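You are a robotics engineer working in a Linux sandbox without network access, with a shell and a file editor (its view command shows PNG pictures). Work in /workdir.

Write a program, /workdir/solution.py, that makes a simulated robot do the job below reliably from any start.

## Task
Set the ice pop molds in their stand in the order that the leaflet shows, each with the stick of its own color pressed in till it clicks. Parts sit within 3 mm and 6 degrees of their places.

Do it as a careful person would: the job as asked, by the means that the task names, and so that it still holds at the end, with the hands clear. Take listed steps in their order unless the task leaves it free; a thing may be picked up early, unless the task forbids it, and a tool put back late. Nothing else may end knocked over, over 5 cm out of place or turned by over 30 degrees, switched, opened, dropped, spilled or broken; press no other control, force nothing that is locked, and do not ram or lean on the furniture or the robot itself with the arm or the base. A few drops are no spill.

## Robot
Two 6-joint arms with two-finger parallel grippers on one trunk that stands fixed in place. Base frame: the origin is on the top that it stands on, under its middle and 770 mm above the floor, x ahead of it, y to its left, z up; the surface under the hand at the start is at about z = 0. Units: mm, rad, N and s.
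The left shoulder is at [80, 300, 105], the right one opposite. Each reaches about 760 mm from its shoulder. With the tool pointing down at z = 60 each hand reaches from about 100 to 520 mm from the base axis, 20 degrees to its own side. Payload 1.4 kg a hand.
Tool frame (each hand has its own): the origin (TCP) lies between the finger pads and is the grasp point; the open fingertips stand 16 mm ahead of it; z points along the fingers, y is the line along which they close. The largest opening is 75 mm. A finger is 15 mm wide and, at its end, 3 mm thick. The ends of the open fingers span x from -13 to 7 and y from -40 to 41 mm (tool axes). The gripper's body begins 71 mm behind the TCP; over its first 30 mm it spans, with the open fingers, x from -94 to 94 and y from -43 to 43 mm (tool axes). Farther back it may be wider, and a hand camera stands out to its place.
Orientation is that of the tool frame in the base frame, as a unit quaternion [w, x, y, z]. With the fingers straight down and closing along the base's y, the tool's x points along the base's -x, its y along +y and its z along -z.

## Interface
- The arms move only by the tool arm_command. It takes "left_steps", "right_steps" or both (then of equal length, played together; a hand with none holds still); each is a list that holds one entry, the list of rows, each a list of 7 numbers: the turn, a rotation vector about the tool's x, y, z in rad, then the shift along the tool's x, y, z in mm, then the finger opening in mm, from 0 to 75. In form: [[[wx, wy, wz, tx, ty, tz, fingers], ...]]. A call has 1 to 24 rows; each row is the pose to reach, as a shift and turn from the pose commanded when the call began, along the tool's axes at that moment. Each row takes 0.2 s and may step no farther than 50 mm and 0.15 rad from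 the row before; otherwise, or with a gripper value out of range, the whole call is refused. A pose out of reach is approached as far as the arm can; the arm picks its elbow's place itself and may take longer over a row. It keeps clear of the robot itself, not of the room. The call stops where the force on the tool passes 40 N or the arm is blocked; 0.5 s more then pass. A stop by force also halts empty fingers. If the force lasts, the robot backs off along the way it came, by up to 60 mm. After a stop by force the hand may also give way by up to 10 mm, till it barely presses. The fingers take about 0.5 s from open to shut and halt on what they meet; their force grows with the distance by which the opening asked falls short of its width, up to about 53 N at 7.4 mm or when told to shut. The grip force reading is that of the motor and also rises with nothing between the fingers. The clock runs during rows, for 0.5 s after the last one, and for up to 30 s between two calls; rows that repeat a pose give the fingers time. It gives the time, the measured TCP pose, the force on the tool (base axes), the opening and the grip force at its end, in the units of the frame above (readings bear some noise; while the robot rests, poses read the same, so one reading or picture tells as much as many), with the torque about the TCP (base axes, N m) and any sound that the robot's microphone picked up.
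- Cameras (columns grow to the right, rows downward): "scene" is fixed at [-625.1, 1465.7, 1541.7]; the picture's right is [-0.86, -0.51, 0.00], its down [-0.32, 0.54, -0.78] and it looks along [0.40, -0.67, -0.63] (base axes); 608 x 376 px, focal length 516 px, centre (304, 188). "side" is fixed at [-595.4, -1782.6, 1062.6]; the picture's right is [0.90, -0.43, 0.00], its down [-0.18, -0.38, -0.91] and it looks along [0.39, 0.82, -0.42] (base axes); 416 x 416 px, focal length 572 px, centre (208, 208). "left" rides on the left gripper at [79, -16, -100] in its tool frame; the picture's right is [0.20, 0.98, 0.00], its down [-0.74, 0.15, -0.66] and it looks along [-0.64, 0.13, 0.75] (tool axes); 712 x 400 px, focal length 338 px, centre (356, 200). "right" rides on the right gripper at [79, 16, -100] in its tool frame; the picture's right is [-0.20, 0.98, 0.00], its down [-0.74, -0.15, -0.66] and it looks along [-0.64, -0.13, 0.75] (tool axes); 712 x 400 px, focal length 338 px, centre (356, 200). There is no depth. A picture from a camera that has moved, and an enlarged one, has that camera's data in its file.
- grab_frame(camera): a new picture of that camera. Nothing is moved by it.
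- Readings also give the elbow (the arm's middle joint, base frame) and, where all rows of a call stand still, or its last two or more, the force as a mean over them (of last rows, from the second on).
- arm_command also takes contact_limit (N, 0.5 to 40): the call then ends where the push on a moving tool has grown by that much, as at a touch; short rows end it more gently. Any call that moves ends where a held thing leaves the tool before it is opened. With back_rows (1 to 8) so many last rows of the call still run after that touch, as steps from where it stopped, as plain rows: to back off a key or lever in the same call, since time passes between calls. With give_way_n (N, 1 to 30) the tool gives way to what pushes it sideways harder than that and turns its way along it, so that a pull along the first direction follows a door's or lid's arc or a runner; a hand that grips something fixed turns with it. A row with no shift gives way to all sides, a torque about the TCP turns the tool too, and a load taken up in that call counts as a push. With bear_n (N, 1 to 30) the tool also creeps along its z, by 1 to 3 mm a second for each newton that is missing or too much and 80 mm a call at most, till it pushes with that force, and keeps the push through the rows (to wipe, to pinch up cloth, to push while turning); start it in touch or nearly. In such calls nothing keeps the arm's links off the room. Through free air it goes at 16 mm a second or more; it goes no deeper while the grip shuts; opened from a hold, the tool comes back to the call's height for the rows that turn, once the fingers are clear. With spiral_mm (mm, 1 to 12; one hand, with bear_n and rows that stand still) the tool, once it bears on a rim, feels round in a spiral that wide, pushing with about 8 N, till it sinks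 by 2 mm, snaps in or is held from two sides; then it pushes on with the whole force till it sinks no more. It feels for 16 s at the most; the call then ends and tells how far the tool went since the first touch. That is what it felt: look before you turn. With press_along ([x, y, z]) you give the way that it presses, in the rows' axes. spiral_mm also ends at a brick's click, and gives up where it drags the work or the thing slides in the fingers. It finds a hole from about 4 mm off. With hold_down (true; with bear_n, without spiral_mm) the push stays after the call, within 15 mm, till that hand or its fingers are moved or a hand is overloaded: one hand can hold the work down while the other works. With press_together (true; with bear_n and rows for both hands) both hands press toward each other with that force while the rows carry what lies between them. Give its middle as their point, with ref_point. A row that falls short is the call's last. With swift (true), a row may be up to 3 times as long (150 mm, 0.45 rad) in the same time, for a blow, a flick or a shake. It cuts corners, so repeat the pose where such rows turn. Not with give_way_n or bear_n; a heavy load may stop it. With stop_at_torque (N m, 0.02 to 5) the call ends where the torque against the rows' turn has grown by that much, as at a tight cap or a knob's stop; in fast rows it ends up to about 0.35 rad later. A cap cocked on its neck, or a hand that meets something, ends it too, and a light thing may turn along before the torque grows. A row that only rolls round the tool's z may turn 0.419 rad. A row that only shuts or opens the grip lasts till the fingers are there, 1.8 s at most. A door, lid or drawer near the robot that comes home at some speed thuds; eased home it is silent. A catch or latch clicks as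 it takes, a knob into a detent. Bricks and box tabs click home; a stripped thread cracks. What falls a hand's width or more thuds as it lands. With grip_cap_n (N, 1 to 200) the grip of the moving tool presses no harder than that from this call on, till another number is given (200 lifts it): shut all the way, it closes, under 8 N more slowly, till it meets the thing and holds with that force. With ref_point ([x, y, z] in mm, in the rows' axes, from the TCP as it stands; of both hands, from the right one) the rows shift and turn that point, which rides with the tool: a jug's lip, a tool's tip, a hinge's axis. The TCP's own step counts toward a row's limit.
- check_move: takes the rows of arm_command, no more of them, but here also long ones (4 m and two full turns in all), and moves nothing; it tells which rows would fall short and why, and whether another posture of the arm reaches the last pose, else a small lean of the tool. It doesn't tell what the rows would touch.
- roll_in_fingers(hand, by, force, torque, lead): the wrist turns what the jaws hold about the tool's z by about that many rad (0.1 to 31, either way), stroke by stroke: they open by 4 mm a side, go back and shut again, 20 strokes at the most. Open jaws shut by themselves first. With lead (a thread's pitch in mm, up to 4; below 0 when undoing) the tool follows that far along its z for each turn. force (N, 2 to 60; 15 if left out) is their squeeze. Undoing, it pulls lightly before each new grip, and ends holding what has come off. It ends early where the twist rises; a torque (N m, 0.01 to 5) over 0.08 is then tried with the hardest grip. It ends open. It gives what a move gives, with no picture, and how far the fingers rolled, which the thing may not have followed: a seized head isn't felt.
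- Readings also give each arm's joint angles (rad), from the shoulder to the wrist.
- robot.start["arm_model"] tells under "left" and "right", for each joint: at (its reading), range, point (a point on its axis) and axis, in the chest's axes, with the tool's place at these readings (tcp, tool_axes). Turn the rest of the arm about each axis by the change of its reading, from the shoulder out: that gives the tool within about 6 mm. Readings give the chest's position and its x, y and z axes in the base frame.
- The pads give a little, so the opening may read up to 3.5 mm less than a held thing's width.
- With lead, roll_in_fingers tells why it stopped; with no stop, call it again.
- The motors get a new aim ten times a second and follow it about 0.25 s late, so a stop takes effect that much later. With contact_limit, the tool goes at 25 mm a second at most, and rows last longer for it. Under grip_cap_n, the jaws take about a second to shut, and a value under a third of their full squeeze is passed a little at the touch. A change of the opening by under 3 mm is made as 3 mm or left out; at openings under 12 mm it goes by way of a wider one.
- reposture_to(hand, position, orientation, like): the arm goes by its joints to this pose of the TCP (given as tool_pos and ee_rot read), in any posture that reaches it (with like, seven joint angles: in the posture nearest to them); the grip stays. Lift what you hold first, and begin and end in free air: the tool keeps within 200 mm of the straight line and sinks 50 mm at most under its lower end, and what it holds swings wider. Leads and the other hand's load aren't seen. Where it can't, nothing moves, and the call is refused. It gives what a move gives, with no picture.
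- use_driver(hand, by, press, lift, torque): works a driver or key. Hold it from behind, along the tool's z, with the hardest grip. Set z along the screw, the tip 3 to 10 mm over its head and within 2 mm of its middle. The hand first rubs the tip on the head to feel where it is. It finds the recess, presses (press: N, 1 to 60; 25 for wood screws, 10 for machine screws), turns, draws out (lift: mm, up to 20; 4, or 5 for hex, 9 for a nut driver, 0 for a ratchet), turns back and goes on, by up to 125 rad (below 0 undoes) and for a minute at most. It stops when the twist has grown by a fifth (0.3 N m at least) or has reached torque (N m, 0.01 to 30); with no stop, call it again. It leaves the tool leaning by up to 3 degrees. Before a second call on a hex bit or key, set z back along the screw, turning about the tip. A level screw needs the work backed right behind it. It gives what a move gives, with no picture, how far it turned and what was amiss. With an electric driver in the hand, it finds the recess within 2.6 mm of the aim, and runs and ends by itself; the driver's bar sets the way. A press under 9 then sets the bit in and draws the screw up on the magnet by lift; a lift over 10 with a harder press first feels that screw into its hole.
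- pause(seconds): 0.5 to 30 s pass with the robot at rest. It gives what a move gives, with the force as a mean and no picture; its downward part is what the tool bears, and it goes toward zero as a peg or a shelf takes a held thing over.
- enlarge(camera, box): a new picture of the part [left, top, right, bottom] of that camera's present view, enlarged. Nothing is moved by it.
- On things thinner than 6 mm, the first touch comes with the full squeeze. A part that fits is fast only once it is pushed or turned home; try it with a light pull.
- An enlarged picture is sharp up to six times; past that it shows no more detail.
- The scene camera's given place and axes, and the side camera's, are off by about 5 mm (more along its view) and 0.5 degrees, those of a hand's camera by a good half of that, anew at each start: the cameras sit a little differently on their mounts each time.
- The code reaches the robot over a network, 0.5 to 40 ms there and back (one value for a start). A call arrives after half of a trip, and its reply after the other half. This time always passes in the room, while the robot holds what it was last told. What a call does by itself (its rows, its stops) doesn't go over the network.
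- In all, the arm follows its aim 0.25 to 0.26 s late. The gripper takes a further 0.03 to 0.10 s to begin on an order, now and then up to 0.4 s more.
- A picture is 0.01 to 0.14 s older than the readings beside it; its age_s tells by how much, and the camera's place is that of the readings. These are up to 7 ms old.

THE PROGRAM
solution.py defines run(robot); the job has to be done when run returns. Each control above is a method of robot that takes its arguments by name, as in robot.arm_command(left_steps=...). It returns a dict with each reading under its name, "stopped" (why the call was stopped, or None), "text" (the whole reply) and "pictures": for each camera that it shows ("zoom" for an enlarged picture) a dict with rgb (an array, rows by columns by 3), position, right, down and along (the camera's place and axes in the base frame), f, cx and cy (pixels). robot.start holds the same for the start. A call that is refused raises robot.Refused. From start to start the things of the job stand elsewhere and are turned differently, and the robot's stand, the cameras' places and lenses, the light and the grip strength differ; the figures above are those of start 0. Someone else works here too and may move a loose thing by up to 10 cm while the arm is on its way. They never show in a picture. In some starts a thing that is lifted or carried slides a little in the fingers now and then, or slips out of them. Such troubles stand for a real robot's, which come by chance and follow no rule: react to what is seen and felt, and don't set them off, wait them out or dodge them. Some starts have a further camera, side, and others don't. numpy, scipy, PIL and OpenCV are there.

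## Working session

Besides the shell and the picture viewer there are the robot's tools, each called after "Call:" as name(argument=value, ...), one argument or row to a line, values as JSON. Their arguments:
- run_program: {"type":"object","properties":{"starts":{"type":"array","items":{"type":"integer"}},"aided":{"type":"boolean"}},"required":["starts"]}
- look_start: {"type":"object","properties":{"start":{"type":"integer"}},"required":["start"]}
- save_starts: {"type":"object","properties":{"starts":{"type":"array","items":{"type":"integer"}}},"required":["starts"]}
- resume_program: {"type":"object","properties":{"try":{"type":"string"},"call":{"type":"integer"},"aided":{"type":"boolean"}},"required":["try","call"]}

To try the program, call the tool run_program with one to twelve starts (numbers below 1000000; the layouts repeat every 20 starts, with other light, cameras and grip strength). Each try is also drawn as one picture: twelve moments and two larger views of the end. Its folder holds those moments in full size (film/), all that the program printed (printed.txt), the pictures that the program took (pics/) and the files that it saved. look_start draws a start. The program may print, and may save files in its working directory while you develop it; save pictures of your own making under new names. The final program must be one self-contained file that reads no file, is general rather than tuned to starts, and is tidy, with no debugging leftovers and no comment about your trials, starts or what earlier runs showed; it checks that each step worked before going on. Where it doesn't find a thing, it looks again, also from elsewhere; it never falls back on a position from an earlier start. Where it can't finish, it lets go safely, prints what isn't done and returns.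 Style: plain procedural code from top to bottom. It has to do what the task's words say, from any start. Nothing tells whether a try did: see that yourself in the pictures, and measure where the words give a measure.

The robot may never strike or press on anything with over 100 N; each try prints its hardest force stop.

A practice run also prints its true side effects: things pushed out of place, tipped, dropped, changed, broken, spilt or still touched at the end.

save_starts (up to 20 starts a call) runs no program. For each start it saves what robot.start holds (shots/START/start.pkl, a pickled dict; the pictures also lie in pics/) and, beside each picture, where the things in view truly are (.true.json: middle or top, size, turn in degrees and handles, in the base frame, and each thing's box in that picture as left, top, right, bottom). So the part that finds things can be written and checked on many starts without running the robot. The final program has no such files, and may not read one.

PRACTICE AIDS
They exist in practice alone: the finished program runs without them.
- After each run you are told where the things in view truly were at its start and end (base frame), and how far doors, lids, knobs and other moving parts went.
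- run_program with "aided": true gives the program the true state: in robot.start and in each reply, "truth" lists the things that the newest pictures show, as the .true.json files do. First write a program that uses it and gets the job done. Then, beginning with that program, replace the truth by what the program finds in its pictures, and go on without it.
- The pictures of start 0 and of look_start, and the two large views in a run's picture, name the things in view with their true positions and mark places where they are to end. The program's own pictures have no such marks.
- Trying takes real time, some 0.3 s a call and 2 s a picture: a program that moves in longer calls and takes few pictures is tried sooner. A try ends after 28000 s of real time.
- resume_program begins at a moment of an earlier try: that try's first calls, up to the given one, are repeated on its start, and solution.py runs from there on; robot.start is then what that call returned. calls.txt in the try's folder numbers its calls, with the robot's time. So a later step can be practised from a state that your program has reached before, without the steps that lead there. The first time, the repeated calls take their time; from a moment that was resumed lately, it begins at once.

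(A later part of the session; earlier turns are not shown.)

```bash
cd /workdir && cat src/5_move.py src/6_survey.py
```

```text
# ---------------------------------------------------------------- moving

def skin(corners, spacing=7.0):
    """Points on the edges and across the faces of a convex solid."""
    pairs = corners[ConvexHull(corners, qhull_options="QJ").simplices]
    points = [np.linspace(a, b, 2 + int(np.linalg.norm(b - a) / spacing))
              for triangle in pairs for a, b in zip(triangle, np.roll(triangle, 1, axis=0))]
    points = np.vstack([corners, *points])
    return points[np.unique(np.round(points / (spacing / 2)), axis=0, return_index=True)[1]]


def block(low, high):
    return np.array(np.meshgrid(*zip(low, high)), float).reshape(3, -1).T


# The hand with some room to spare, in the tool frame; a finger's inner face lies at y = 0.
FINGER_CUTS = [block((back, 0, z), (front, thick, z)) for z, back, front, thick in (
    (14.4, -6, 7, 2.6), (-12.7, -30, 8, 8), (-33, -63, 12, 22), (-69, -72, 12, 35))]
FINGER_SKIN = np.vstack([skin(np.vstack(pair)) for pair in zip(FINGER_CUTS, FINGER_CUTS[1:])])
BODY_SKIN = np.vstack([skin(block((-99, -48, -101), (62, 48, -66)), 20),
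                       skin(block((62, -38, -128), (101, 38, -83)), 14),
                       skin(block((-45, -45, -220), (45, 45, -101)), 35)])
RAIL = block((-15, -40, MAT_Z - STANDING_Z["stick"]), (15, 40, -73))  # Under a standing stick.
PART_SKINS = {kind: np.vstack([skin(piece) for piece in solids]) for kind, solids in SHAPES.items()}


def hand_points(opening):
    finger = FINGER_SKIN + [0, opening / 2, 0]
    return np.vstack([finger, finger * [1, -1, 1], BODY_SKIN])


def load_points(arm):
    """Points of the hand and of what it holds, in the tool frame."""
    points = hand_points(arm.opening if arm.held is None else arm.held.width)
    if arm.held is None:
        return points
    return np.vstack([points, carried(arm.held.pose, PART_SKINS[arm.held.name[1]])])


def clearance(job, points, ignored=None, floor=MAT_Z):
    """The least distance of the points from the floor, the sticks' rails and the mapped things."""
    least = points[:, 2].min() - floor
    points = points[points[:, 2] < 200]
    obstacles = [(frame, [RAIL]) for frame in job.rails.values()]
    obstacles += [(frame, [STAND_BOX] if name == "stand" else SHAPES[name[1]])
                  for name, frame in job.things.items() if name != ignored]
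    for frame, solids in obstacles if len(points) else ():
        local = carried(inverse(frame), points)
        for piece in solids:
            outside = np.maximum(np.maximum(piece.min(0) - local, local - piece.max(0)), 0)
            least = min(least, np.sqrt((outside ** 2).sum(1).min()))
    return least


def tip_of(arm):
    """The leading point of the hand or of what it holds, in the tool frame."""
    if arm.held is None:
        return np.array([0.0, 0.0, 15.0])
    return carried(arm.held.pose, (0, 0, -LENGTH[arm.held.name[1]]))


def between(start, end, pivot, step=30.0):
    """Poses after start up to end, along which the tool's point pivot runs straight."""
    way, twist = carried(end, pivot) - carried(start, pivot), gap(start, end)[3:]
    length = np.linalg.norm(way) + np.linalg.norm(twist) * np.linalg.norm(pivot)
    count = int(max(length / step, np.linalg.norm(twist) / 0.11)) + 1
    return [shift(*(share * way)) @ turned_about(start, carried(start, pivot), share * twist)
            for share in np.arange(1, count + 1) / count]


def rows_from(arm, start, path):
    """The rows that lead from the joint readings start through those of the path."""
    steps = [inverse(chain(arm, start)[0]) @ chain(arm, angles)[0] for angles in path]
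    return np.array([[*turn_vector(step[:3, :3]), *step[:3, 3], arm.opening]
                     for step in steps]).tolist()


def send(job, arm, rows, **options):
    """Run rows; False if the arm was stopped or fell short."""
    arm.parked = False
    try:
        job.reply = job.robot.arm_command(**{arm.hand + "_steps": [rows]}, **options)
    except job.robot.Refused as refusal:
        raise Trouble(f"a move was refused: {refusal}")
    job.snaps += "snap" in str(job.reply.get("heard"))
    went = not job.reply["stopped"] and "out of reach" not in job.reply["text"]
    if not went:
        arm.aim = None
    if arm.held is not None and (finger_gap(job, arm) < arm.held.width - 7
                                 or "left the tool" in str(job.reply["stopped"])):
        job.last_seen[arm.held.name] = (tool_now(job, arm) @ arm.held.pose)[:3, 3]
        arm.held = None
        raise Trouble("it slipped out of the fingers")
    return went


def finger_gap(job, arm):
    return job.reply[arm.hand + "_gripper_width"]


def run_path(job, arm, path, start=None):
    """Go through joint readings; False if the arm was stopped or fell short.

    Without a start the rows count from the arm as it is read, which makes up for its lag.
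    """
    steps = [joint_readings(job, arm) if start is None else start]
    for angles in path:
        way = gap(chain(arm, steps[-1])[0], chain(arm, angles)[0])
        count = int(max(np.linalg.norm(way[:3]) / 40, np.linalg.norm(way[3:]) / 0.12)) + 1
        steps += list(np.linspace(steps[-1], angles, count + 1)[1:])
    for first in range(0, len(steps) - 1, 24):
        piece = steps[first + 1:first + 25]
        if not send(job, arm, rows_from(arm, steps[first], piece)):
            return False
        arm.aim = piece[-1]
    return True


def straight_path(arm, poses, step):
    """Joint readings along straight lines through true poses."""
    if any(frame is None for frame in poses):
        raise Trouble("a pose is out of reach")
    path = [solve_joints(arm, frame, arm.errors) for start, end in zip(poses, poses[1:])
            for frame in between(start, end, tip_of(arm), step)]
    if any(angles is None for angles in path):
        raise Trouble("a pose is out of reach")
    return path


def move(job, arm, *goals, step=30.0):
    return run_path(job, arm, straight_path(arm, [tool_now(job, arm), *goals], step))


def relax(job, arm):
    """Take the arm's aim back to where it stands, so that it pushes on nothing."""
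    if arm.aim is not None:
        run_path(job, arm, np.linspace(arm.aim, joint_readings(job, arm), 3)[1:], arm.aim)


def settle(job, arm, goal, within=0.8):
    """Make up for the joints' friction till the tip is at its goal."""
    for _ in range(5):
        now = tool_now(job, arm)
        miss = np.linalg.norm(carried(goal, tip_of(arm)) - carried(now, tip_of(arm)))
        if miss < within and np.linalg.norm(gap(now, goal)[3:]) < DEG:
            break
        if not move(job, arm, goal):
            raise Trouble("the hand was stopped")


def set_fingers(job, arm, opening, **options):
    arm.opening = opening
    send(job, arm, [[0, 0, 0, 0, 0, 0, opening]], **options)


def raised(arm, frame, height=0):
    """The pose with its tip at this height or above, leaned outward if reach asks for it."""
    frame = shift(0, 0, max(0, height - carried(frame, tip_of(arm))[2])) @ frame
    return lean_to_reach(arm, frame, carried(frame, tip_of(arm)))


def backed(frame, distance):
    """The pose moved level toward the camera's side, from where it shows what lay under it."""
    way = (frame[:3, 0] - frame[:3, 2]) * [1, 1, 0]
    return shift(*(distance * way / np.linalg.norm(way))) @ frame


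def way_across(arm, start, end):
    """Joint readings along a straight line or, where that leaves a joint's range, by the joints."""
    path = [reach(arm, frame, -0.04) for frame in [start] + between(start, end, tip_of(arm), 15)]
    if any(angles is None for angles in path):
        return list(np.linspace(path[0], path[-1], 31))
    return path


def travel(job, arm, goal):
    """Go up, across and down to the goal, high enough to clear all things."""
    if goal is None:
        raise Trouble("a pose is out of reach")
    start, points = tool_now(job, arm), load_points(arm)
    tips = np.array([carried(frame, tip_of(arm)) for frame in (start, goal)])
    lowest = max(tips[:, 2].min(), 110 if np.ptp(tips[:, :2], axis=0).max() > 60 else 0)
    margins = (20, 9) if arm.held is not None and lowest >= 110 else (9,)
    for margin, height in product(margins, np.arange(lowest, max(lowest, 200) + 1, 10)):
        up, down = (raised(arm, frame, height) for frame in (start, goal))
        if up is None or down is None:
            continue
        across = way_across(arm, up, down)
        tools = [true_tool(arm, angles, arm.errors) for angles in across]
        if all(clearance(job, carried(tool, points)) > margin for tool in tools):
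            path = (straight_path(arm, [start, up], 25) + across[2:-1:2] + across[-1:]
                    + straight_path(arm, [down, goal], 25))
            if not run_path(job, arm, path):
                raise Trouble("the hand was stopped on its way")
            return
    raise Trouble("there is no free way")


def robot_agrees(job, arm, *goals):
    """Ask the robot whether its arm can take these poses without meeting its own body."""
    path = [None if goal is None else reach(arm, goal, -0.04) for goal in goals]
    if any(angles is None for angles in path):
        return False
    take_turn(job, arm)
    start = joint_readings(job, arm)
    count = int(np.abs(path[0] - start).max()) + 1
    rows = rows_from(arm, start, [*np.linspace(start, path[0], count + 1)[1:], *path[1:]])
    try:
        return "fall short" not in job.robot.check_move(**{arm.hand + "_steps": [rows]})["text"]
    except job.robot.Refused:
        return False


def park(job, arm):
    if not arm.parked:
        travel(job, arm, raised(arm, pointing((290, arm.side * 320, 195), 0, 20)))
        arm.parked = True


def take_turn(job, arm):
    """Clear the middle for this arm."""
    for other in job.arms.values():
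        if other is not arm:
            park(job, other)


def nearest_arms(job, place):
    return sorted(job.arms.values(), key=lambda arm: np.linalg.norm(arm.points[0] - place))
# ---------------------------------------------------------------- the leaflet

def leaflet_blobs(job, view):
    """Colour blobs that are no mapped part: colour, direction (right, up) and angular size."""
    covered = view.hidden.copy()
    for name, frame in job.things.items():
        if name != "stand":
            paint(covered, part_hulls(view, view.camera, name, frame), 2)
    blobs = []
    for colour in COLOURS:
        mask = ((view.maps[colour] > 0.5) & (covered == 0)).astype(np.uint8)
        for contour in cv2.findContours(mask, cv2.RETR_EXTERNAL, cv2.CHAIN_APPROX_NONE)[0]:
            if 30 < cv2.contourArea(contour) < 4000:
                ways = np.c_[(contour[:, 0] - view.centre) / view.focal, np.ones(len(contour))]
                ways = ways @ view.camera[:3, :3].T
                if ways[:, 0].min() > 0.2:
                    flat = np.c_[-ways[:, 1], ways[:, 2]] / ways[:, :1]
                    moments = cv2.moments(cv2.convexHull(1000 * flat.astype(np.float32)))
                    middle = np.array([moments["m10"], moments["m01"]]) / moments["m00"]
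                    blobs.append((colour, middle, np.sqrt(moments["m00"])))
    return blobs


def read_leaflet(job, view):
    """The colours of the leaflet's plan from above, hole by hole, or None."""
    blobs = leaflet_blobs(job, view)
    if len(blobs) < 8:
        return None
    colours, middles, sizes = (np.array(column) for column in zip(*blobs))
    cells = np.array([(column, row) for row in range(2) for column in range(4)], float)
    best = 0.1, None
    for middle, size in zip(middles, sizes):
        steps = middles - middle
        near = steps[np.abs(np.linalg.norm(steps, axis=1) / size - 1.8) < 0.9]
        for right in near[near[:, 0] > np.abs(near[:, 1])]:
            for down in near[-near[:, 1] > np.abs(near[:, 0])]:
                expected = middle + (cells - [1, 0]) @ [right, down]
                chosen = np.linalg.norm(expected[:, None] - middles, axis=2).argmin(1)
                if len(set(colours[chosen])) < 8:
                    continue
                plane = cv2.findHomography(cells, middles[chosen])[0]
                if plane is not None:
                    fitted = cv2.perspectiveTransform(cells[None], plane)[0]
                    miss = np.abs(fitted - middles[chosen]).max() / size
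                    miss += 0.2 * np.abs(np.diff(np.log(sizes[chosen]).reshape(2, 4))).max()
                    if miss < best[0]:
                        best = miss, [str(colour) for colour in colours[chosen]]
    return best[1]


# ---------------------------------------------------------------- looking round

# Tool poses to look from, for the left hand: x, y, z, heading and tilt.
LOOKOUTS = [(300, 300, 195, 0, 15), (215, 300, 190, 0, 12), (270, 380, 190, -10, 18),
            (290, 330, 185, -55, 22), (270, 140, 200, -60, 20), (270, 60, 195, -15, 20)]
# Further ones, for what may have fallen beside the others.
BYWAYS = [(230, 190, 195, -75, 20), (250, 30, 200, -80, 28), (220, 220, 190, 60, 15),
          (330, 370, 190, 55, 18), (370, 200, 195, 0, 20)]
WORK_AREA = np.array([(110, -560), (490, 560)])


def look(job, arm, spans=(12, 9, 6, 4, 3, 3)):
    view = take_view(job, arm)
    track(job, arm, view, spans)
    return view


def lookout(arm, x, y, z, heading, tilt):
    return raised(arm, pointing((x, arm.side * y, z), arm.side * heading, tilt))


def lock_on_stand(job, arm, views):
    """Map the stand from the views or, if the other arm has, make this arm agree with that."""
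    found, errors = find_stand(views), arm.errors.copy()
    known = "stand" in job.things
    if known:
        arm.errors[12:14] += job.things["stand"][:2, 3] - found[:2, 3]
    else:
        remember(job, "stand", found, spread_of(10, 0.5, 0.1, 3))
    share, count = fit_map(job, arm, views[-1], WIDE, NAMES[1:]).seen.get("stand", (0, 0))
    arm.knows_stand = share > 0.72 and count > 100
    if arm.knows_stand:
        track(job, arm, views[-1], WIDE)
        for name in NAMES[1:]:
            if name in job.done and not known:
                remember_seated(job, name)
    elif known:
        arm.errors = errors
    else:
        del job.things["stand"]


def survey(job, arm, lookouts):
    """Map what this hand's camera finds on its side and in the middle, and read the leaflet."""
    waiting = []
    take_turn(job, arm)
    for place in lookouts:
        travel(job, arm, lookout(arm, *place))
        waiting.append(take_view(job, arm))
        if not arm.knows_stand and place[1] < 200:
            lock_on_stand(job, arm, waiting)
        while arm.knows_stand and waiting:
            view = waiting.pop()
            track(job, arm, view, WIDE)
            update_parts(job, arm, view)
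            order = read_leaflet(job, view)
            if order:
                job.readings.append(tuple(order))
            DBG(job, arm, 'survey', view=view, n=len(job.things), stand=view.seen.get('stand'))


def views_of(job, arm, spot):
    """Look at a spot from up to three sides."""
    outward = spot - arm.points[0]
    views = []
    for aside in (-45, 45, 0, -85, 85):
        heading = np.arctan2(outward[1], outward[0]) / DEG + aside
        goal = raised(arm, backed(pointing((*spot[:2], 210), heading, 12), 70))
        if len(views) < 3 and robot_agrees(job, arm, goal):
            travel(job, arm, goal)
            views.append(look(job, arm))
            update_parts(job, arm, views[-1])
            DBG(job, arm, 'close', view=views[-1], spot=spot)
    return views


def examine(job, name, spot):
    """Find a part near a spot, however it lies."""
    views = views_of(job, nearest_arms(job, spot)[0], spot)
    frame = free_pose(job, views, name, spot)
    if frame is None:
        job.things.pop(name, None)
    else:
        remember(job, name, frame, spread_of(1.5, 1.5, 2, 2))
    return views


def sightings(job, view, name):
    """Spots in the work area where a patch of the part's colour shows."""
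    spots = [point_at_height(view, pixel, 50) for _, pixel in colour_patches(job, view, name)[0]]
    return [spot for spot in spots if (np.clip(spot[:2], *WORK_AREA) == spot[:2]).all()]


def search(job, name):
    """Look for a part where it was last seen, then everywhere."""
    tried = [job.last_seen[name]] if name in job.last_seen else []
    views = examine(job, name, tried[0]) if tried else []
    arms = nearest_arms(job, job.last_seen.get(name, np.zeros(3)))
    stops = [(arm, place) for arm in arms for place in LOOKOUTS + BYWAYS]
    while name not in job.things:
        spots = [spot for view in views for spot in sightings(job, view, name)
                 if all(np.linalg.norm((spot - other)[:2]) > 45 for other in tried)]
        if spots and len(tried) < 12:
            tried.append(spots[0])
            examine(job, name, spots[0])
        elif stops:
            arm, place = stops.pop(0)
            if robot_agrees(job, arm, lookout(arm, *place)):
                travel(job, arm, lookout(arm, *place))
                views = [look(job, arm)]
                update_parts(job, arm, views[0])
                DBG(job, arm, 'search', view=views[0], truth=tru(job.reply, name))
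        else:
            raise Trouble("it can't be found")


def search_stand(job):
    job.stand_moved = True
    for name in ["stand", *job.done]:
        job.things.pop(name, None)
    for arm, lookouts in product(job.arms.values(), (LOOKOUTS[3:], BYWAYS[:2] + LOOKOUTS[::-1])):
        if "stand" not in job.things:
            arm.knows_stand = False
            survey(job, arm, lookouts)
    if "stand" not in job.things:
        raise Trouble("the stand can't be found")
    job.stand_moved = False
```

```bash
cd /workdir && cat src/7_handle.py
```

```text
# ---------------------------------------------------------------- choosing a grip

# Tilts of the fingers against a part's axis.
TILTS = [*np.arange(10, 45, 2.5), *range(45, 121, 5), *range(-120, 10, 10)]
# Where on a part's axis it may be held, where that point lies between the pads, a cost, and tilts.
GRIP_POINTS = {
    "mold": [(-5, (-1.5, 0, 7), 0, TILTS), (-5, (0, 0, 12), 200, TILTS),
             (-40, (-1.5, 0, 7), 300, TILTS), (-3, (0, 0, 12), 350, range(-20, 41, 10)),
             (-72, (-1.5, 0, 7), 400, range(130, 231, 10))],
    "stick": [(-14, (-2, 0, 4), 0, TILTS), (-16, (0, 0, 9), 200, TILTS),
              (-20, (0, 0, 11), 300, TILTS), (-85, (0, 0, 7), 400, range(60, 301, 10))],
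}
# Turns of the fingers against the part's wide side, and their costs.
ASKEW = {"mold": {0: 0, 90: 30}, "stick": {0: 0, 15: 7, -15: 7, 25: 13, -25: 13, 90: 40}}
# Ways into a seat, the best first: height of letting go, joint room, the part's turns and leans.
ENTRIES = {
    "mold": [(8, 0.05, [0], [0]), (30, 0.05, [0], [0])],
    "stick": [(8, 0.3, [0], [0]), (8, 0.18, [0], [0]), (8, 0.05, [0], [0]),
              (30, 0.1, [0, 30, -30, 60, -60, 90], [0, 12, -12])],
}
MOUTH = {"mold": COLLAR, "stick": TRAY}
INSIDE = 46  # A stick this near its seat sticks in its mold, and would lift it.
HALF_TURN = np.diag([-1.0, -1.0, 1.0, 1.0])


def seat_of(job, name):
    """Where a part belongs."""
    seat = job.things["stand"] @ shift(*(HOLES[job.order.index(name[0])] + COLLAR * UP))
    if name[1] == "stick":
        mold = job.things.get(twin_of(name), seat)
        seat = (mold if mold[:3, 0] @ seat[:3, 0] > 0 else mold @ HALF_TURN) @ shift(0, 0, TRAY)
    return seat


def remember_seated(job, name):
    if name[1] == "mold":
        remember_on(job, name, seat_of(job, name), "stand", spread_of(0.4, 0.1, 0.2, 0.7))
    else:
        remember_on(job, name, seat_of(job, name), twin_of(name), spread_of(0.7, 0.5, 0.7, 1.5))


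def in_seat(job, name, frame, up, across):
    """Whether a part at this pose stands no farther than that from its seat."""
    offset = inverse(seat_of(job, name)) @ frame
    return offset[2, 3] < up and np.linalg.norm(offset[:2, 3]) < across and lean_of(offset) < 30


def grips(kind):
    """Ways to hold a part, the best first: tool poses in its frame, and the width held."""
    found = []
    for height, pad, base_cost, tilts in GRIP_POINTS[kind]:
        girth = PART_SKINS[kind][np.abs(PART_SKINS[kind][:, 2] - height) < 7]
        for askew, cost in ASKEW[kind].items():
            for tilt in tilts:
                plain = askew % 90 == 0 and tilt % 10 == 0
                for heading in (askew, askew + 180) if plain or not base_cost else ():
                    rotation = pointing((0, 0, 0), heading, tilt)[:3, :3]
                    found.append(SimpleNamespace(
                        kind=kind, pose=pose(rotation, height * UP - rotation @ pad), plain=plain,
                        width=np.ptp(girth @ rotation[:, 1]),
                        cost=base_cost + cost + max(tilt - 20, min(80 - 4 * tilt, 70 - tilt / 2))))
    return sorted(found, key=lambda grip: grip.cost)


def has_room(job, arm, tool, opening, ignored, room, floor=MAT_Z):
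    """Whether the hand, opened this far, fits at a pose and the arm gets there."""
    return (tool[2, 2] < 0.1 and carried(tool, BODY_SKIN)[:, 2].min() > MAT_Z + 3
            and all(np.abs(gap(tool, other) * [1, 1, 1, 80, 80, 80]).max() > 12 for other in job.blocked)
            and clearance(job, carried(tool, hand_points(opening)), ignored, floor) > 2
            and reach(arm, tool, room) is not None)


def hover(tool):
    return shift(0, 0, 36) @ tool @ shift(0, 0, -14)


def fits_at(job, arm, grip, frame, ignored=None, room=0.05):
    """Whether a grip can be taken on a part at this pose, which may lie off the mat."""
    tool = frame @ grip.pose
    floor = np.clip(carried(frame, PART_SKINS[grip.kind])[:, 2].min(), 0, MAT_Z) - 1
    return all(has_room(job, arm, goal, grip.width + 20, ignored, room, floor)
               for goal in (tool, hover(tool)))


def agreed_at(job, arm, grip, frame):
    tool = frame @ grip.pose
    return robot_agrees(job, arm, raised(arm, tool, tool[2, 3] + 90), shift(0, 0, -8) @ tool)


def seating_turn(job, name, arm, grip, height, room, spins, leans):
    """A turn of the part about its seat's mouth with which this grip can enter, or None."""
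    inside = in_seat(job, name, job.things[name], INSIDE, 15)
    for lean, spin, half in product(leans, spins, (0, 180)):
        flip = turned_about(pose(turn((spin + half) * DEG * UP)), -MOUTH[name[1]] * UP,
                            turn(spin * DEG * UP)[:, 1] * lean * DEG)
        frame = seat_of(job, name) @ flip @ shift(0, 0, height)
        if inside and frame[:3, 0] @ job.things[name][:3, 0] < 0:
            continue
        if has_room(job, arm, frame @ grip.pose, grip.width + 9, name, room) and agreed_at(
                job, arm, grip, frame):
            return flip
    return None


def plan_seating(job, name):
    """An arm and a grip that suit the part both where it is and at its seat, or None."""
    frame = job.things[name]
    holds = [(arm, grip) for grip in grips(name[1]) for arm in nearest_arms(job, frame[:3, 3])]
    for entry in ENTRIES[name[1]]:
        for arm, grip in list(holds):
            if not fits_at(job, arm, grip, frame):
                holds = [hold for hold in holds if hold[0] is not arm or hold[1] is not grip]
                continue
            flip = seating_turn(job, name, arm, grip, *entry)
            if flip is not None and agreed_at(job, arm, grip, frame):
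                return arm, grip, flip, entry[0]
    return None


def resting_poses(job, name):
    """Poses in which a part could be put down on the mat beside the stand, clear of all else."""
    points = PART_SKINS[name[1]]
    spots = [(-110, y, 0) for y in range(-130, 171, 60)]
    spots += [(x, y, 0) for x in (-100, -35, 30) for y in (230, 290, 350)]
    spots = sorted(carried(job.things["stand"], spots),
                   key=lambda spot: np.linalg.norm(spot - job.things[name][:3, 3]))
    rests = []
    for attitude in RESTING[name[1]][:3]:
        for spot in spots:
            for heading in np.arange(0, 360, 30) * DEG:
                rotation = turn(heading * UP) @ turn(np.array(attitude) * DEG)
                frame = pose(rotation, spot - rotation @ MIDDLE)
                frame[2, 3] += MAT_Z - carried(frame, points)[:, 2].min()
                if clearance(job, carried(shift(0, 0, 12) @ frame, points), name) > 10:
                    rests.append(frame)
    return rests


def first_match(job, name, holds, frames):
    """The first of these holds and part poses that suit each other, or None."""
    for frame in frames:
        for arm, grip in holds:
            for target in (frame, frame @ HALF_TURN):
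                if fits_at(job, arm, grip, target, name, 0.12) and agreed_at(job, arm, grip, target):
                    return arm, grip, target
    return None


def plan_turning(job, name):
    """An arm, a grip and a pose to put the part down in, from which it is seated sooner."""
    frame, rests = job.things[name], resting_poses(job, name)
    holds = [(arm, grip) for grip in grips(name[1]) if grip.plain
             for arm in nearest_arms(job, frame[:3, 3])]
    now = [hold for hold in holds if fits_at(job, *hold, frame) and agreed_at(job, *hold, frame)]
    later = [hold for hold in holds
             if now and seating_turn(job, name, *hold, *ENTRIES[name[1]][-1]) is not None]
    for moves_left in (2, 1, 0):
        useful = []
        for rest in rests if later else ():
            if first_match(job, name, later, [rest]):
                plan = first_match(job, name, now, [rest])
                if plan:
                    return plan
                useful.append(rest)
        useful = useful[::len(useful) // 12 + 1] if moves_left else []
        later = [hold for hold in holds if first_match(job, name, [hold], useful)]
    job.stuck.add(name)
    raise Trouble("no grip suits it")


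# ---------------------------------------------------------------- taking and placing parts

SQUEEZE = {"mold": 18, "stick": 200}
STIFFNESS = np.array([80.0, 80, 80, 10, 10, 10])  # N m per rad


def check_part(job, arm, name):
    view = look(job, arm)
    DBG(job, arm, 'check', view=view, seen=view.seen.get(name), err=terr(job, name))
    share, count = view.seen.get(name, (0, 0))
    before = {other: frame[:3, 3] for other, frame in job.things.items()}
    if count > 12 and share < 0.45:
        forget(job, name)
    update_parts(job, arm, view)
    if any(other not in job.things or np.linalg.norm(job.things[other][:3, 3] - place) > 6
           for other, place in before.items()):
        raise Trouble("something is not where it was")


def pick(job, arm, name, grip):
    def goal():
        return job.things[name] @ grip.pose

    take_turn(job, arm)
    arm.opening = grip.width + 20
    travel(job, arm, raised(arm, hover(goal())))
    check_part(job, arm, name)
    went = move(job, arm, shift(0, 0, 25) @ goal(), goal(), step=15)
    if not went or np.linalg.norm(gap(tool_now(job, arm), goal())[:3]) > 11:
        job.blocked.append(goal())
        forget(job, name)
        raise Trouble("the hand was stopped")
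    check_part(job, arm, name)
    settle(job, arm, goal(), 1.2)
    set_fingers(job, arm, 0, grip_cap_n=SQUEEZE[name[1]])
    frame = job.things[name]
    forget(job, name)
    if abs(finger_gap(job, arm) - grip.width) > 4.5:
        set_fingers(job, arm, grip.width + 20)
        raise Trouble("the fingers missed it")
    arm.held = SimpleNamespace(name=name, width=grip.width, source=frame, snaps=job.snaps,
                               pose=inverse(tool_now(job, arm)) @ frame, flip=np.eye(4))


def lift(job, arm, height):
    if not move(job, arm, raised(arm, shift(0, 0, height) @ tool_now(job, arm)), step=14):
        raise Trouble("the lift was stopped")


def let_go(job, arm, extra):
    """Open by extra and draw the hand straight up."""
    held, arm.held = arm.held, None
    job.last_seen[held.name] = carried(tool_now(job, arm) @ held.pose, MIDDLE)
    set_fingers(job, arm, held.width + extra)
    lift(job, arm, 42)


def put_down(job, arm, target):
    goal = target @ inverse(arm.held.pose)
    travel(job, arm, raised(arm, shift(0, 0, 42) @ goal))
    settle(job, arm, raised(arm, shift(0, 0, 40) @ goal), 1.2)
    move(job, arm, shift(0, 0, 2) @ goal, step=10)
    let_go(job, arm, 15)


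def look_at_load(job, arm):
    """See whether the part has slid in the fingers, and update the map from the same picture."""
    view, held = take_view(job, arm), arm.held
    mold = held.name[0], "mold"
    twin = part_hulls(view, view.camera, mold, job.things[mold]) if mold in job.things else ()
    from_hand = [SimpleNamespace(**{**vars(view), "camera": view.mount})]

    def edges_in(view, frame, span):
        return part_edges(job, view, view.camera, held.name, frame, span, view.fingers, twin, True)

    share, frame = fit_body(from_hand, held.pose, spread_of(0.4, 0.4, 0.3, 0.3), edges_in, (4, 3, 3))
    best = max(share + 0.1, 0.6), held.pose
    slid = np.diag(np.array([3, 0.7, 3, DEG, 5 * DEG, DEG]) ** 2)
    slid[3:, 3:] += np.outer(held.pose[:3, 2], held.pose[:3, 2]) * (4 * DEG) ** 2
    for swing in (0, -12, 12, -25, 25):
        if best[0] < 0.9:
            start = turned_about(held.pose, 5 * UP, (0, swing * DEG, 0))
            fit = fit_body(from_hand, start, slid, edges_in, WIDE[2:])
            best = max(best, fit, key=lambda fit: fit[0])
    DBG(job, arm, 'held', view=view, tight=share, best=best[0], change=gap(held.pose, best[1]) * [1, 1, 1, 57, 57, 57])
    held.pose = best[1]
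    paint(view.hidden, part_hulls(view, view.mount, held.name, held.pose, True), 4)
    track(job, arm, view)
    DBG(job, arm, 'inhand', err=terr(job, held.name, arm), stand=view.seen.get('stand'), mold=view.seen.get(mold), support=stand_support(job, view))
    return view


def check_stand(job, arm, view):
    """Make sure that the stand, and the mold that a stick is to enter, are where they were."""
    mold = arm.held.name[0], "mold"
    share, count = view.seen.get(mold, (0, 0))
    if stand_missed(job, view):
        job.stand_moved = True
        raise Trouble("the stand is not where it was")
    if count > 12 and share < 0.1:
        forget(job, mold)
        raise Trouble("its mold is gone")


def over_seat(job, arm, height, twist=0):
    """The tool pose that holds the part this far above its seat, leaned about the mouth."""
    seat = seat_of(job, arm.held.name) @ arm.held.flip @ pose(turn(twist * DEG * UP))
    mouth = carried(seat, (0, 0, -MOUTH[arm.held.name[1]]))
    goal = lean_to_reach(arm, seat @ shift(0, 0, height) @ inverse(arm.held.pose), mouth, 24)
    if goal is None:
        raise Trouble("its seat is out of reach")
    return goal


def height_over_seat(job, arm):
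    return (inverse(seat_of(job, arm.held.name)) @ tool_now(job, arm) @ arm.held.pose)[2, 3]


def enter_seat(job, arm, last, enough):
    """Carry the part over its seat and lower it to last above it, or at least to enough."""
    kind = arm.held.name[1]
    depth = LENGTH[kind] - MOUTH[kind]
    for _ in range(4):
        travel(job, arm, raised(arm, backed(over_seat(job, arm, depth + 24), 45)))
        check_stand(job, arm, look_at_load(job, arm))
        travel(job, arm, over_seat(job, arm, depth + 20))
        settle(job, arm, over_seat(job, arm, depth + 6), 1.2)
        move(job, arm, over_seat(job, arm, depth - 14), step=12)
        DBG(job, arm, 'entered', h=height_over_seat(job, arm) - depth, err=terr(job, arm.held.name, arm))
        if height_over_seat(job, arm) < depth - 4:
            move(job, arm, *[over_seat(job, arm, height)
                             for height in np.linspace(depth - 24, last, 5)], step=12)
        DBG(job, arm, 'lowered', h=height_over_seat(job, arm), err=terr(job, arm.held.name, arm))
        if height_over_seat(job, arm) > last + 4:
            relax(job, arm)
        if height_over_seat(job, arm) < enough:
            return
        lift(job, arm, depth + 24 - height_over_seat(job, arm))
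    raise Trouble("it does not go in")


def bearing(job, arm, height, force, twist=0):
    """Joint aims that push the stick down: each soft joint is aimed beyond by what it will give."""
    angles = reach(arm, over_seat(job, arm, height, twist))
    tool, axes, points = chain(arm, angles)
    spot = carried(tool @ arm.held.pose, (0, 0, -TRAY))
    return angles + np.cross(axes, spot - points) @ -UP * force / 1000 / STIFFNESS


def clicked(job, arm):
    return job.snaps > arm.held.snaps


def press(job, arm, force):
    """Push the stick on by up to 10 mm and twist it a little if it is down; gives the way made."""
    height = max(height_over_seat(job, arm), 0)
    first, last = bearing(job, arm, height, 0), bearing(job, arm, max(height - 10, 0), force)
    went = run_path(job, arm, [*np.linspace(first, last, 8), last])
    DBG(job, arm, 'press %d 0' % force, h0=height, h=height_over_seat(job, arm), F=job.reply[arm.hand + '_force'], heard=job.reply.get('heard'), stop=job.reply['stopped'], truth=tru(job.reply, arm.held.name))
    for twist in (2, 4, 6, 1, -2, -4, -6, -1) if height < 3 and force > 20 else ():
        if went and not clicked(job, arm):
            went = run_path(job, arm, [bearing(job, arm, 0, force, twist)], arm.aim)
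            DBG(job, arm, 'press %d %d' % (force, twist), h=height_over_seat(job, arm), F=job.reply[arm.hand + '_force'], heard=job.reply.get('heard'), stop=job.reply['stopped'], truth=tru(job.reply, arm.held.name))
    relax(job, arm)
    return height - max(height_over_seat(job, arm), 0)


def press_till_click(job, arm, strongest):
    if height_over_seat(job, arm) < 20 and not clicked(job, arm):
        move(job, arm, over_seat(job, arm, 0), step=5)
        relax(job, arm)
    force = 10
    while not clicked(job, arm):
        if force > strongest:
            raise Trouble("it does not click")
        low = height_over_seat(job, arm) < 3
        way = press(job, arm, force)
        if low or (way < 4 and height_over_seat(job, arm) > 3):
            force += 6


def check_seat(job, arm, name):
    """See from close by, and if need be from farther back, that the part is at its seat."""
    remember_seated(job, name)
    for back in (0, 30, 30):
        if back:
            travel(job, arm, raised(arm, backed(tool_now(job, arm), back)))
        view = look(job, arm)
        DBG(job, arm, 'seated', view=view, seen=view.seen.get(name), err=terr(job, name))
        if confirmed(view, name, 15):
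            job.done.add(name)
            return
    forget(job, name)
    raise Trouble("it is not seen at its seat")


def seat_part(job, name, attempt):
    """Bring a part to its seat or, if no grip suits that yet, into a better pose."""
    plan = plan_seating(job, name)
    if plan is None:
        arm, grip, target = plan_turning(job, name)
        DBG(job, arm, '!! turning %s %s' % name, hand=arm.hand, tilt=180 - lean_of(grip.pose), cost=grip.cost, target=fmt(target), tool=fmt(target @ grip.pose))
        pick(job, arm, name, grip)
        lift(job, arm, 42)
        put_down(job, arm, target)
        return
    arm, grip, flip, height = plan
    DBG(job, arm, '== %s %s' % name, hand=arm.hand, tilt=180 - lean_of(grip.pose), askew=yaw(grip.pose), width=grip.width, height=height, flip=yaw(flip), cost=grip.cost)
    pick(job, arm, name, grip)
    arm.held.flip, source = flip, arm.held.source
    if name[1] == "mold" or not in_seat(job, name, source, INSIDE, 15):
        lift(job, arm, 42)
        enter_seat(job, arm, height, height + 7 if name[1] == "mold" else INSIDE)
    if name[1] == "mold":
        let_go(job, arm, 9)
        check_seat(job, arm, name)
    elif height > 8 or lean_of(source) > 30:
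        let_go(job, arm, 20)
    else:
        if 5 < height_over_seat(job, arm) < 13:
            settle(job, arm, over_seat(job, arm, 8))
        press_till_click(job, arm, 28 + 6 * min(attempt, 2))
        job.clicked.add(name)
        let_go(job, arm, 20)
        check_seat(job, arm, name)


# ---------------------------------------------------------------- the job

def get_clear(job):
    """After trouble, put back what a hand still holds, unless that is in its seat, and go up."""
    for arm in job.arms.values():
        if not arm.parked:
            relax(job, arm)
            if arm.held is not None:
                frame = tool_now(job, arm) @ arm.held.pose
                if "stand" in job.things and in_seat(job, arm.held.name, frame, 50, 25):
                    let_go(job, arm, 15)
                else:
                    put_down(job, arm, arm.held.source)
            if tool_now(job, arm)[2, 3] < 180:
                lift(job, arm, 180 - tool_now(job, arm)[2, 3])
            set_fingers(job, arm, 75)


def attempted(step, job, *details):
    """Run a step; after trouble, bring the hands to safety and give False."""
    try:
        step(job, *details)
        return True
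    except Trouble as trouble:
        DBG(job, None, '!! %s %s: %s' % (step.__name__, details[:1] if details and isinstance(details[0], tuple) else '', trouble), stop=str(job.reply['stopped'])[:70], truth=details and isinstance(details[0], tuple) and tru(job.reply, details[0]))
        if step is not get_clear:
            attempted(get_clear, job)
        return False


def wake(job, arm):
    """Raise a hand and find its camera's place, if need be before other backgrounds."""
    picture = job.robot.start["pictures"][arm.hand]
    for x in (380, 300, 220):
        known = calibrate_mount(arm, picture, finger_gap(job, arm))
        move(job, arm, pointing((x, 300 * arm.side, 195), 0, 25))
        if known:
            break
        picture = job.robot.grab_frame(camera=arm.hand)["pictures"][arm.hand]
    arm.parked = True


def prepare(job):
    """Map the table and read the leaflet."""
    for arm in job.arms.values():
        attempted(wake, job, arm)
    for lookouts in (LOOKOUTS, BYWAYS + LOOKOUTS, LOOKOUTS[::-1]):
        for arm in job.arms.values():
            if not arm.knows_stand or not job.readings:
                attempted(survey, job, arm, lookouts)
    for (name, one), (other, another) in combinations(list(job.rails.items()), 2):
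        across, along, _ = carried(inverse(one), another[:3, 3])
        if abs(across) < 10 and 90 < abs(along) < 170:
            job.rails[name, other] = one @ shift(0, along / 2, 0)
    if job.readings:
        job.order = list(max(set(job.readings), key=job.readings.count))
    DBG(job, None, 'surveyed', missing=[n for n in NAMES if n not in job.things], readings=len(job.readings), kinds=len(set(job.readings)))


def complete_map(job, name):
    """Look for the things that are off the map, since they may be in the way."""
    if job.stand_moved and not attempted(search_stand, job):
        return
    for other in [name] + [other for other in NAMES[1:] if other not in job.lost]:
        if other not in job.things and not attempted(search, job, other):
            job.lost.add(other)


def is_due(job, name):
    return name not in job.done and (name[1] == "mold" or twin_of(name) in job.done)


def do_part(job, name):
    """Try till a part is in its seat; give up for now if it isn't found or can't be held."""
    job.stuck.discard(name)
    for attempt in range(8):
        if is_due(job, name) and name not in job.stuck:
            complete_map(job, name)
        if job.stand_moved or name not in job.things or name in job.stuck or not is_due(job, name):
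            return
        if (name[1] == "mold" or name in job.clicked) and in_seat(job, name, job.things[name], 4, 4):
            remember_seated(job, name)
            job.done.add(name)
        else:
            attempted(seat_part, job, name, attempt)


def do_parts(job, names):
    """Seat the parts in this order, and leave out those that fail."""
    failed = set()
    for _ in range(2 * len(names)):
        due = [name for name in names if is_due(job, name) and name not in failed]
        if due and "stand" in job.things:
            do_part(job, due[0])
            if is_due(job, due[0]):
                failed.add(due[0])


def inspect(job):
    """Look at the filled stand from both sides; a part that is gone from it is to do again."""
    views = []
    for arm in job.arms.values():
        take_turn(job, arm)
        travel(job, arm, raised(arm, pointing((255, arm.side * 70, 225), arm.side * -20, 25)))
        views.append(look(job, arm))
        DBG(job, arm, 'inspect', view=views[-1], support=stand_support(job, views[-1]), low={n: v for n, v in views[-1].seen.items() if v[0] < 0.55})
    if all(stand_missed(job, view) for view in views):
        search_stand(job)
        return
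    for name in list(job.done):
        if any(missed(view, name) for view in views) and not any(
                confirmed(view, name, 15) for view in views):
            DBG(job, None, '!! gone %s %s' % name)
            forget(job, name)


def run(robot):
    job = new_job(robot)
    prepare(job)
    if job.order:
        molds = [(colour, "mold") for colour in job.order[3::-1] + job.order[:3:-1]]
        sticks = [(colour, "stick") for colour in job.order]
        do_parts(job, molds)
        do_parts(job, molds + sticks)
        attempted(inspect, job)
        do_parts(job, molds + sticks)
    for arm in job.arms.values():
        attempted(park, job, arm)
    if not job.order:
        print("Nothing is done: the stand or the leaflet's plan was not found.")
    elif len(job.done) < len(NAMES[1:]):
        print("Not done:", ", ".join(" ".join(name) for name in NAMES[1:] if name not in job.done))
    else:
        print("All molds stand in the leaflet's order, and every stick has clicked.")
```

```bash
cd /workdir && cat devhead.py devtail.py drop.py summ.sh build.sh
```

```text
# ================================================================ DEV
import pickle as _pickle, traceback as _tb, sys as _sys
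np.set_printoptions(precision=1, suppress=True, linewidth=200)
class Rec:
    def __init__(s, robot):
        s._r = robot; s.start = robot.start; s.Refused = robot.Refused; s.log = []
    def __getattr__(s, name):
        f = getattr(s._r, name)
        def call(**kw):
            try:
                r = f(**kw)
            except s.Refused as e:
                s.log.append((name, kw, ('refused', str(e)))); raise
            c = dict(r)
            if 'pictures' in c:
                c['pictures'] = {k: {a: b for a, b in p.items() if a != 'rgb'} for k, p in c['pictures'].items()}
            s.log.append((name, kw, c))
            return r
        return call
    def save(s):
        _pickle.dump((s.start, s.log), open('log.pkl', 'wb'))
def yaw(T): return (np.degrees(np.arctan2(T[1,0],T[0,0]))+90)%180-90
def fmt(T): return '%s r%s' % (T[:3,3], turn_vector(T[:3,:3])/DEG)
def tru(reply, name):
    t = reply.get('truth') or []
    if isinstance(t, dict): t = t.get('things', [])
    for x in t:
        if x['name'] == '%s ice pop %s' % name: return (x['centre'], x['yaw'], x['tilt'], x['foot_top_z'])
def terr(job, name, arm=None):
    t = tru(job.robot.log[-1][2], name) if not isinstance(job.robot.log[-1][2], tuple) else None
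    if t is None or (arm is None and name not in job.things): return None
    T = job.things[name] if arm is None else tool_now(job, arm) @ arm.held.pose
    e = carried(T, (0, 0, -LENGTH[name[1]] / 2)) - t[0]
    if np.linalg.norm(e) > 8 or t[2] > 10: return '%s TRUE %s' % (e, t)
    return np.r_[e, (yaw(T) - t[1] - 90 + 90) % 180 - 90]
_OUT = []
def DBG(job, arm, tag, view=None, **kw):
    def f(v):
        if isinstance(v, (float, np.floating)): return '%.2f' % v
        if isinstance(v, tuple) and len(v) == 2 and isinstance(v[0], float): return '%.2f/%d' % v
        return str(v)
    line = '%d t%.0f %s %s' % (len(job.robot.log), job.reply['time'], tag, ' '.join('%s=%s' % (k, f(v)) for k, v in kw.items()))
    _OUT.append(line)
    if _HOOK: _HOOK(job, arm, tag, view, line)
_HOOK = None
_run = run
def run(robot):
    robot = Rec(robot)
    try:
        _run(robot)
    except Exception:
        _OUT.append(_tb.format_exc()[-700:]); print(_OUT[-1][-200:])
    robot.save(); open('dbg.txt', 'w').write('\n'.join(_OUT) + '\n')

_DROP = dict(p=%(p)s, kinds=%(kinds)r, seed=%(seed)d)
_send0, _dropped, _rng = send, set(), []
def send(job, arm, rows, **options):
    if not _rng: _rng.append(np.random.default_rng(_DROP['seed'] + int(abs(job.robot.start['left_tool_pos'][0] * 10 + job.robot.start['right_tool_pos'][1] * 1000))))
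    rng = _rng[0]
    import inspect
    names = [f.function for f in inspect.stack(0)[:5]]
    if arm.held is not None and 'travel' in names and 'enter_seat' in names and len(rows) >= 5 and arm.held.name not in _dropped and arm.held.name[1] in _DROP['kinds']:
        _dropped.add(arm.held.name)
        if rng.random() < _DROP['p']:
            k = int(rng.integers(1, len(rows)))
            cut = [list(r) for r in rows[:k + 2]]
            for r in cut[k:]: r[6] = arm.held.width + 12
            job.robot.arm_command(**{arm.hand + '_steps': [cut]})
            job.reply = job.robot.arm_command(**{arm.hand + '_steps': [[[0, 0, 0, 0, 0, 0, 0]]]})
            DBG(job, arm, '!! DROP %%s %%s' %% arm.held.name, k=k, n=len(rows), at=job.reply[arm.hand + '_tool_pos'], truth=tru(job.reply, arm.held.name))
            arm.aim = None
            return _send0(job, arm, [[0, 0, 0, 0, 0, 0, 0]])
    return _send0(job, arm, rows, **options)
#!/bin/bash
# summary of a run folder set: troubles, snaps
for d in /workdir/runs/$1*; do echo "--- $(basename $d)"; python3 - "$d" <<'PY'
import sys,re
L=open(sys.argv[1]+'/dbg.txt').read().split('\n')
out=[];cur=''
for l in L:
    if ' surveyed ' in l and 'missing=[]' not in l: print(l[:200])
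    m=re.search(r'== (\w+) (\w+) hand=(\w)\w+ tilt=([\d.]+) askew=([-\d.]+)',l)
    if m and m[2]=='stick': cur='%s %s%.0f/%.0f'%(m[1][:3],m[3],float(m[4]),float(m[5]))
    m=re.search(r'press (\d+) (-?\d+) .*heard=\S*snap',l)
    if m: out.append(cur+':%s%s'%(m[1],'' if m[2]=='0' else '~'+m[2]))
    if '!!' in l or 'Error' in l or 'File' in l: print(l[:230])
print(' | '.join(out))
PY
done
#!/bin/bash
# concatenates the parts into core.py
cd /workdir
python3 - <<'PY'
import glob
parts=[open(f).read().strip('\n') for f in sorted(glob.glob('src/[0-9]_*.py'))]
open('core.py','w').write('\n\n\n'.join(parts)+'\n')
PY
```

Call:
run_program(
  starts=[63,64,65],
  aided=false,
)

```text
start 63: the program ran to its end; ended at 816 s after 580 calls; force stops 0; side effects: none; picture: runs/036_start63/film.png
truly, at the start (base frame, mm): red ice pop mold middle [315.0, 230.0, 53.0], turned -90.0 degrees; orange ice pop mold middle [237.0, 380.0, 53.0], turned -90.0 degrees; yellow ice pop mold middle [393.0, 305.0, 53.0], turned -90.0 degrees; green ice pop mold middle [237.0, 230.0, 53.0], turned -90.0 degrees; teal ice pop mold middle [315.0, 380.0, 53.0], turned -90.0 degrees; blue ice pop mold middle [393.0, 230.0, 53.0], turned -90.0 degrees; purple ice pop mold middle [237.0, 305.0, 53.0], turned -90.0 degrees; pink ice pop mold middle [393.0, 380.0, 53.0], turned -90.0 degrees; red ice pop stick middle [237.0, -360.0, 66.0], turned -90.0 degrees; orange ice pop stick middle [393.0, -284.0, 66.0], turned -90.0 degrees; yellow ice pop stick middle [316.0, -210.0, 66.0], turned -90.0 degrees; green ice pop stick middle [392.0, -360.0, 66.0], turned -90.0 degrees; teal ice pop stick middle [236.0, -210.0, 66.0], turned -90.0 degrees; blue ice pop stick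 middle [316.0, -360.0, 66.0], turned -90.0 degrees; purple ice pop stick middle [392.0, -210.0, 66.0], turned -90.0 degrees; pink ice pop stick middle [237.0, -285.0, 66.0], turned -90.0 degrees
truly, at the end (base frame, mm): red ice pop mold middle [315.0, 230.0, 53.0], turned -90.0 degrees; orange ice pop mold middle [237.0, 380.0, 53.0], turned -90.0 degrees; yellow ice pop mold middle [393.0, 305.0, 53.0], turned -90.0 degrees; green ice pop mold middle [237.0, 230.0, 53.0], turned -90.0 degrees; teal ice pop mold middle [315.0, 380.0, 53.0], turned -90.0 degrees; blue ice pop mold middle [393.0, 230.0, 53.0], turned -90.0 degrees; purple ice pop mold middle [237.0, 305.0, 53.0], turned -90.0 degrees; pink ice pop mold middle [393.0, 380.0, 53.0], turned -90.0 degrees; red ice pop stick middle [237.0, -360.0, 66.0], turned -90.0 degrees; orange ice pop stick middle [394.0, -285.0, 66.0], turned -90.0 degrees; yellow ice pop stick middle [316.0, -210.0, 66.0], turned -90.0 degrees; green ice pop stick middle [392.0, -360.0, 66.0], turned -90.0 degrees; teal ice pop stick middle [236.0, -210.0, 66.0], turned -90.0 degrees; blue ice pop stick middle [316.0, -360.0, 66.0], turned -90.0 degrees; purple ice pop stick middle [392.0, -210.0, 66.0], turned -90.0 degrees; pink ice pop stick middle [237.0, -285.0, 66.0], turned -90.0 degrees
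Not done: red mold, orange mold, yellow mold, green mold, teal mold, blue mold, purple mold, pink mold, red stick, orange stick, yellow stick, green stick, teal stick, blue stick, purple stick, pink stick

start 64: the program ran to its end; ended at 552 s after 468 calls; force stops 0; side effects: none; picture: runs/036_start64/film.png
truly, at the start (base frame, mm): red ice pop mold middle [315.0, 230.0, 53.0], turned -90.0 degrees; orange ice pop mold middle [237.0, 380.0, 53.0], turned -90.0 degrees; yellow ice pop mold middle [393.0, 305.0, 53.0], turned -90.0 degrees; green ice pop mold middle [237.0, 230.0, 53.0], turned -90.0 degrees; teal ice pop mold middle [315.0, 380.0, 53.0], turned -90.0 degrees; blue ice pop mold middle [393.0, 230.0, 53.0], turned -90.0 degrees; purple ice pop mold middle [237.0, 305.0, 53.0], turned -90.0 degrees; pink ice pop mold middle [393.0, 380.0, 53.0], turned -90.0 degrees; red ice pop stick middle [237.0, -360.0, 66.0], turned -90.0 degrees; orange ice pop stick middle [393.0, -285.0, 66.0], turned -90.0 degrees; yellow ice pop stick middle [316.0, -210.0, 66.0], turned -90.0 degrees; green ice pop stick middle [392.0, -360.0, 66.0], turned -90.0 degrees; teal ice pop stick middle [236.0, -210.0, 66.0], turned -90.0 degrees; blue ice pop stick middle [316.0, -360.0, 66.0], turned -90.0 degrees; purple ice pop stick middle [392.0, -210.0, 66.0], turned -90.0 degrees; pink ice pop stick middle [237.0, -285.0, 66.0], turned -90.0 degrees
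truly, at the end (base frame, mm): red ice pop mold middle [356.0, 109.0, 61.0], turned -90.0 degrees; orange ice pop mold middle [355.0, 42.0, 61.0], turned -90.0 degrees; yellow ice pop mold middle [354.0, -24.0, 61.0], turned -90.0 degrees; green ice pop mold middle [355.0, -89.0, 61.0], turned -90.0 degrees; teal ice pop mold middle [295.0, 108.0, 61.0], turned -90.0 degrees; blue ice pop mold middle [296.0, 42.0, 61.0], turned -90.0 degrees; purple ice pop mold middle [295.0, -24.0, 61.0], turned -90.0 degrees; pink ice pop mold middle [295.0, -90.0, 61.0], turned -91.0 degrees; red ice pop stick middle [356.0, 109.0, 97.0], turned -90.0 degrees; orange ice pop stick middle [355.0, 43.0, 96.0], turned -90.0 degrees; yellow ice pop stick middle [354.0, -24.0, 96.0], turned -90.0 degrees; green ice pop stick middle [355.0, -88.0, 97.0], turned -90.0 degrees; teal ice pop stick middle [295.0, 108.0, 96.0], turned -90.0 degrees; blue ice pop stick middle [296.0, 43.0, 96.0], turned -90.0 degrees; purple ice pop stick middle [295.0, -24.0, 96.0], turned -90.0 degrees; pink ice pop stick middle [296.0, -90.0, 96.0], turned -91.0 degrees
All molds stand in the leaflet's order, and every stick has clicked.

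start 65: the program ran to its end; ended at 537 s after 439 calls; force stops 0; side effects: none; picture: runs/036_start65/film.png
truly, at the start (base frame, mm): red ice pop mold middle [315.0, 230.0, 53.0], turned -90.0 degrees; orange ice pop mold middle [237.0, 380.0, 53.0], turned -90.0 degrees; yellow ice pop mold middle [393.0, 305.0, 53.0], turned -90.0 degrees; green ice pop mold middle [237.0, 230.0, 53.0], turned -90.0 degrees; teal ice pop mold middle [315.0, 380.0, 53.0], turned -90.0 degrees; blue ice pop mold middle [393.0, 230.0, 53.0], turned -90.0 degrees; purple ice pop mold middle [237.0, 305.0, 53.0], turned -90.0 degrees; pink ice pop mold middle [393.0, 380.0, 53.0], turned -90.0 degrees; red ice pop stick middle [237.0, -360.0, 66.0], turned -90.0 degrees; orange ice pop stick middle [392.0, -286.0, 66.0], turned -90.0 degrees; yellow ice pop stick middle [316.0, -210.0, 66.0], turned -90.0 degrees; green ice pop stick middle [392.0, -360.0, 66.0], turned -90.0 degrees; teal ice pop stick middle [236.0, -210.0, 66.0], turned -90.0 degrees; blue ice pop stick middle [316.0, -360.0, 66.0], turned -90.0 degrees; purple ice pop stick middle [392.0, -210.0, 66.0], turned -90.0 degrees; pink ice pop stick middle [237.0, -285.0, 66.0], turned -90.0 degrees
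truly, at the end (base frame, mm): red ice pop mold middle [354.0, 108.0, 61.0], turned -90.0 degrees; orange ice pop mold middle [354.0, 42.0, 61.0], turned -90.0 degrees; yellow ice pop mold middle [355.0, -23.0, 61.0], turned -91.0 degrees; green ice pop mold middle [354.0, -90.0, 61.0], turned -90.0 degrees; teal ice pop mold middle [294.0, 108.0, 61.0], turned -90.0 degrees; blue ice pop mold middle [294.0, 43.0, 61.0], turned -90.0 degrees; purple ice pop mold middle [294.0, -24.0, 61.0], turned -90.0 degrees; pink ice pop mold middle [295.0, -89.0, 61.0], turned -90.0 degrees; red ice pop stick middle [354.0, 109.0, 96.0], turned -89.0 degrees; orange ice pop stick middle [354.0, 42.0, 97.0], turned -89.0 degrees; yellow ice pop stick middle [355.0, -24.0, 97.0], turned -91.0 degrees; green ice pop stick middle [354.0, -90.0, 97.0], turned -88.0 degrees; teal ice pop stick middle [294.0, 109.0, 97.0], turned -91.0 degrees; blue ice pop stick middle [294.0, 43.0, 97.0], turned -93.0 degrees; purple ice pop stick middle [294.0, -24.0, 97.0], turned -91.0 degrees; pink ice pop stick middle [295.0, -89.0, 96.0], turned -91.0 degrees
All molds stand in the leaflet's order, and every stick has clicked.
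```

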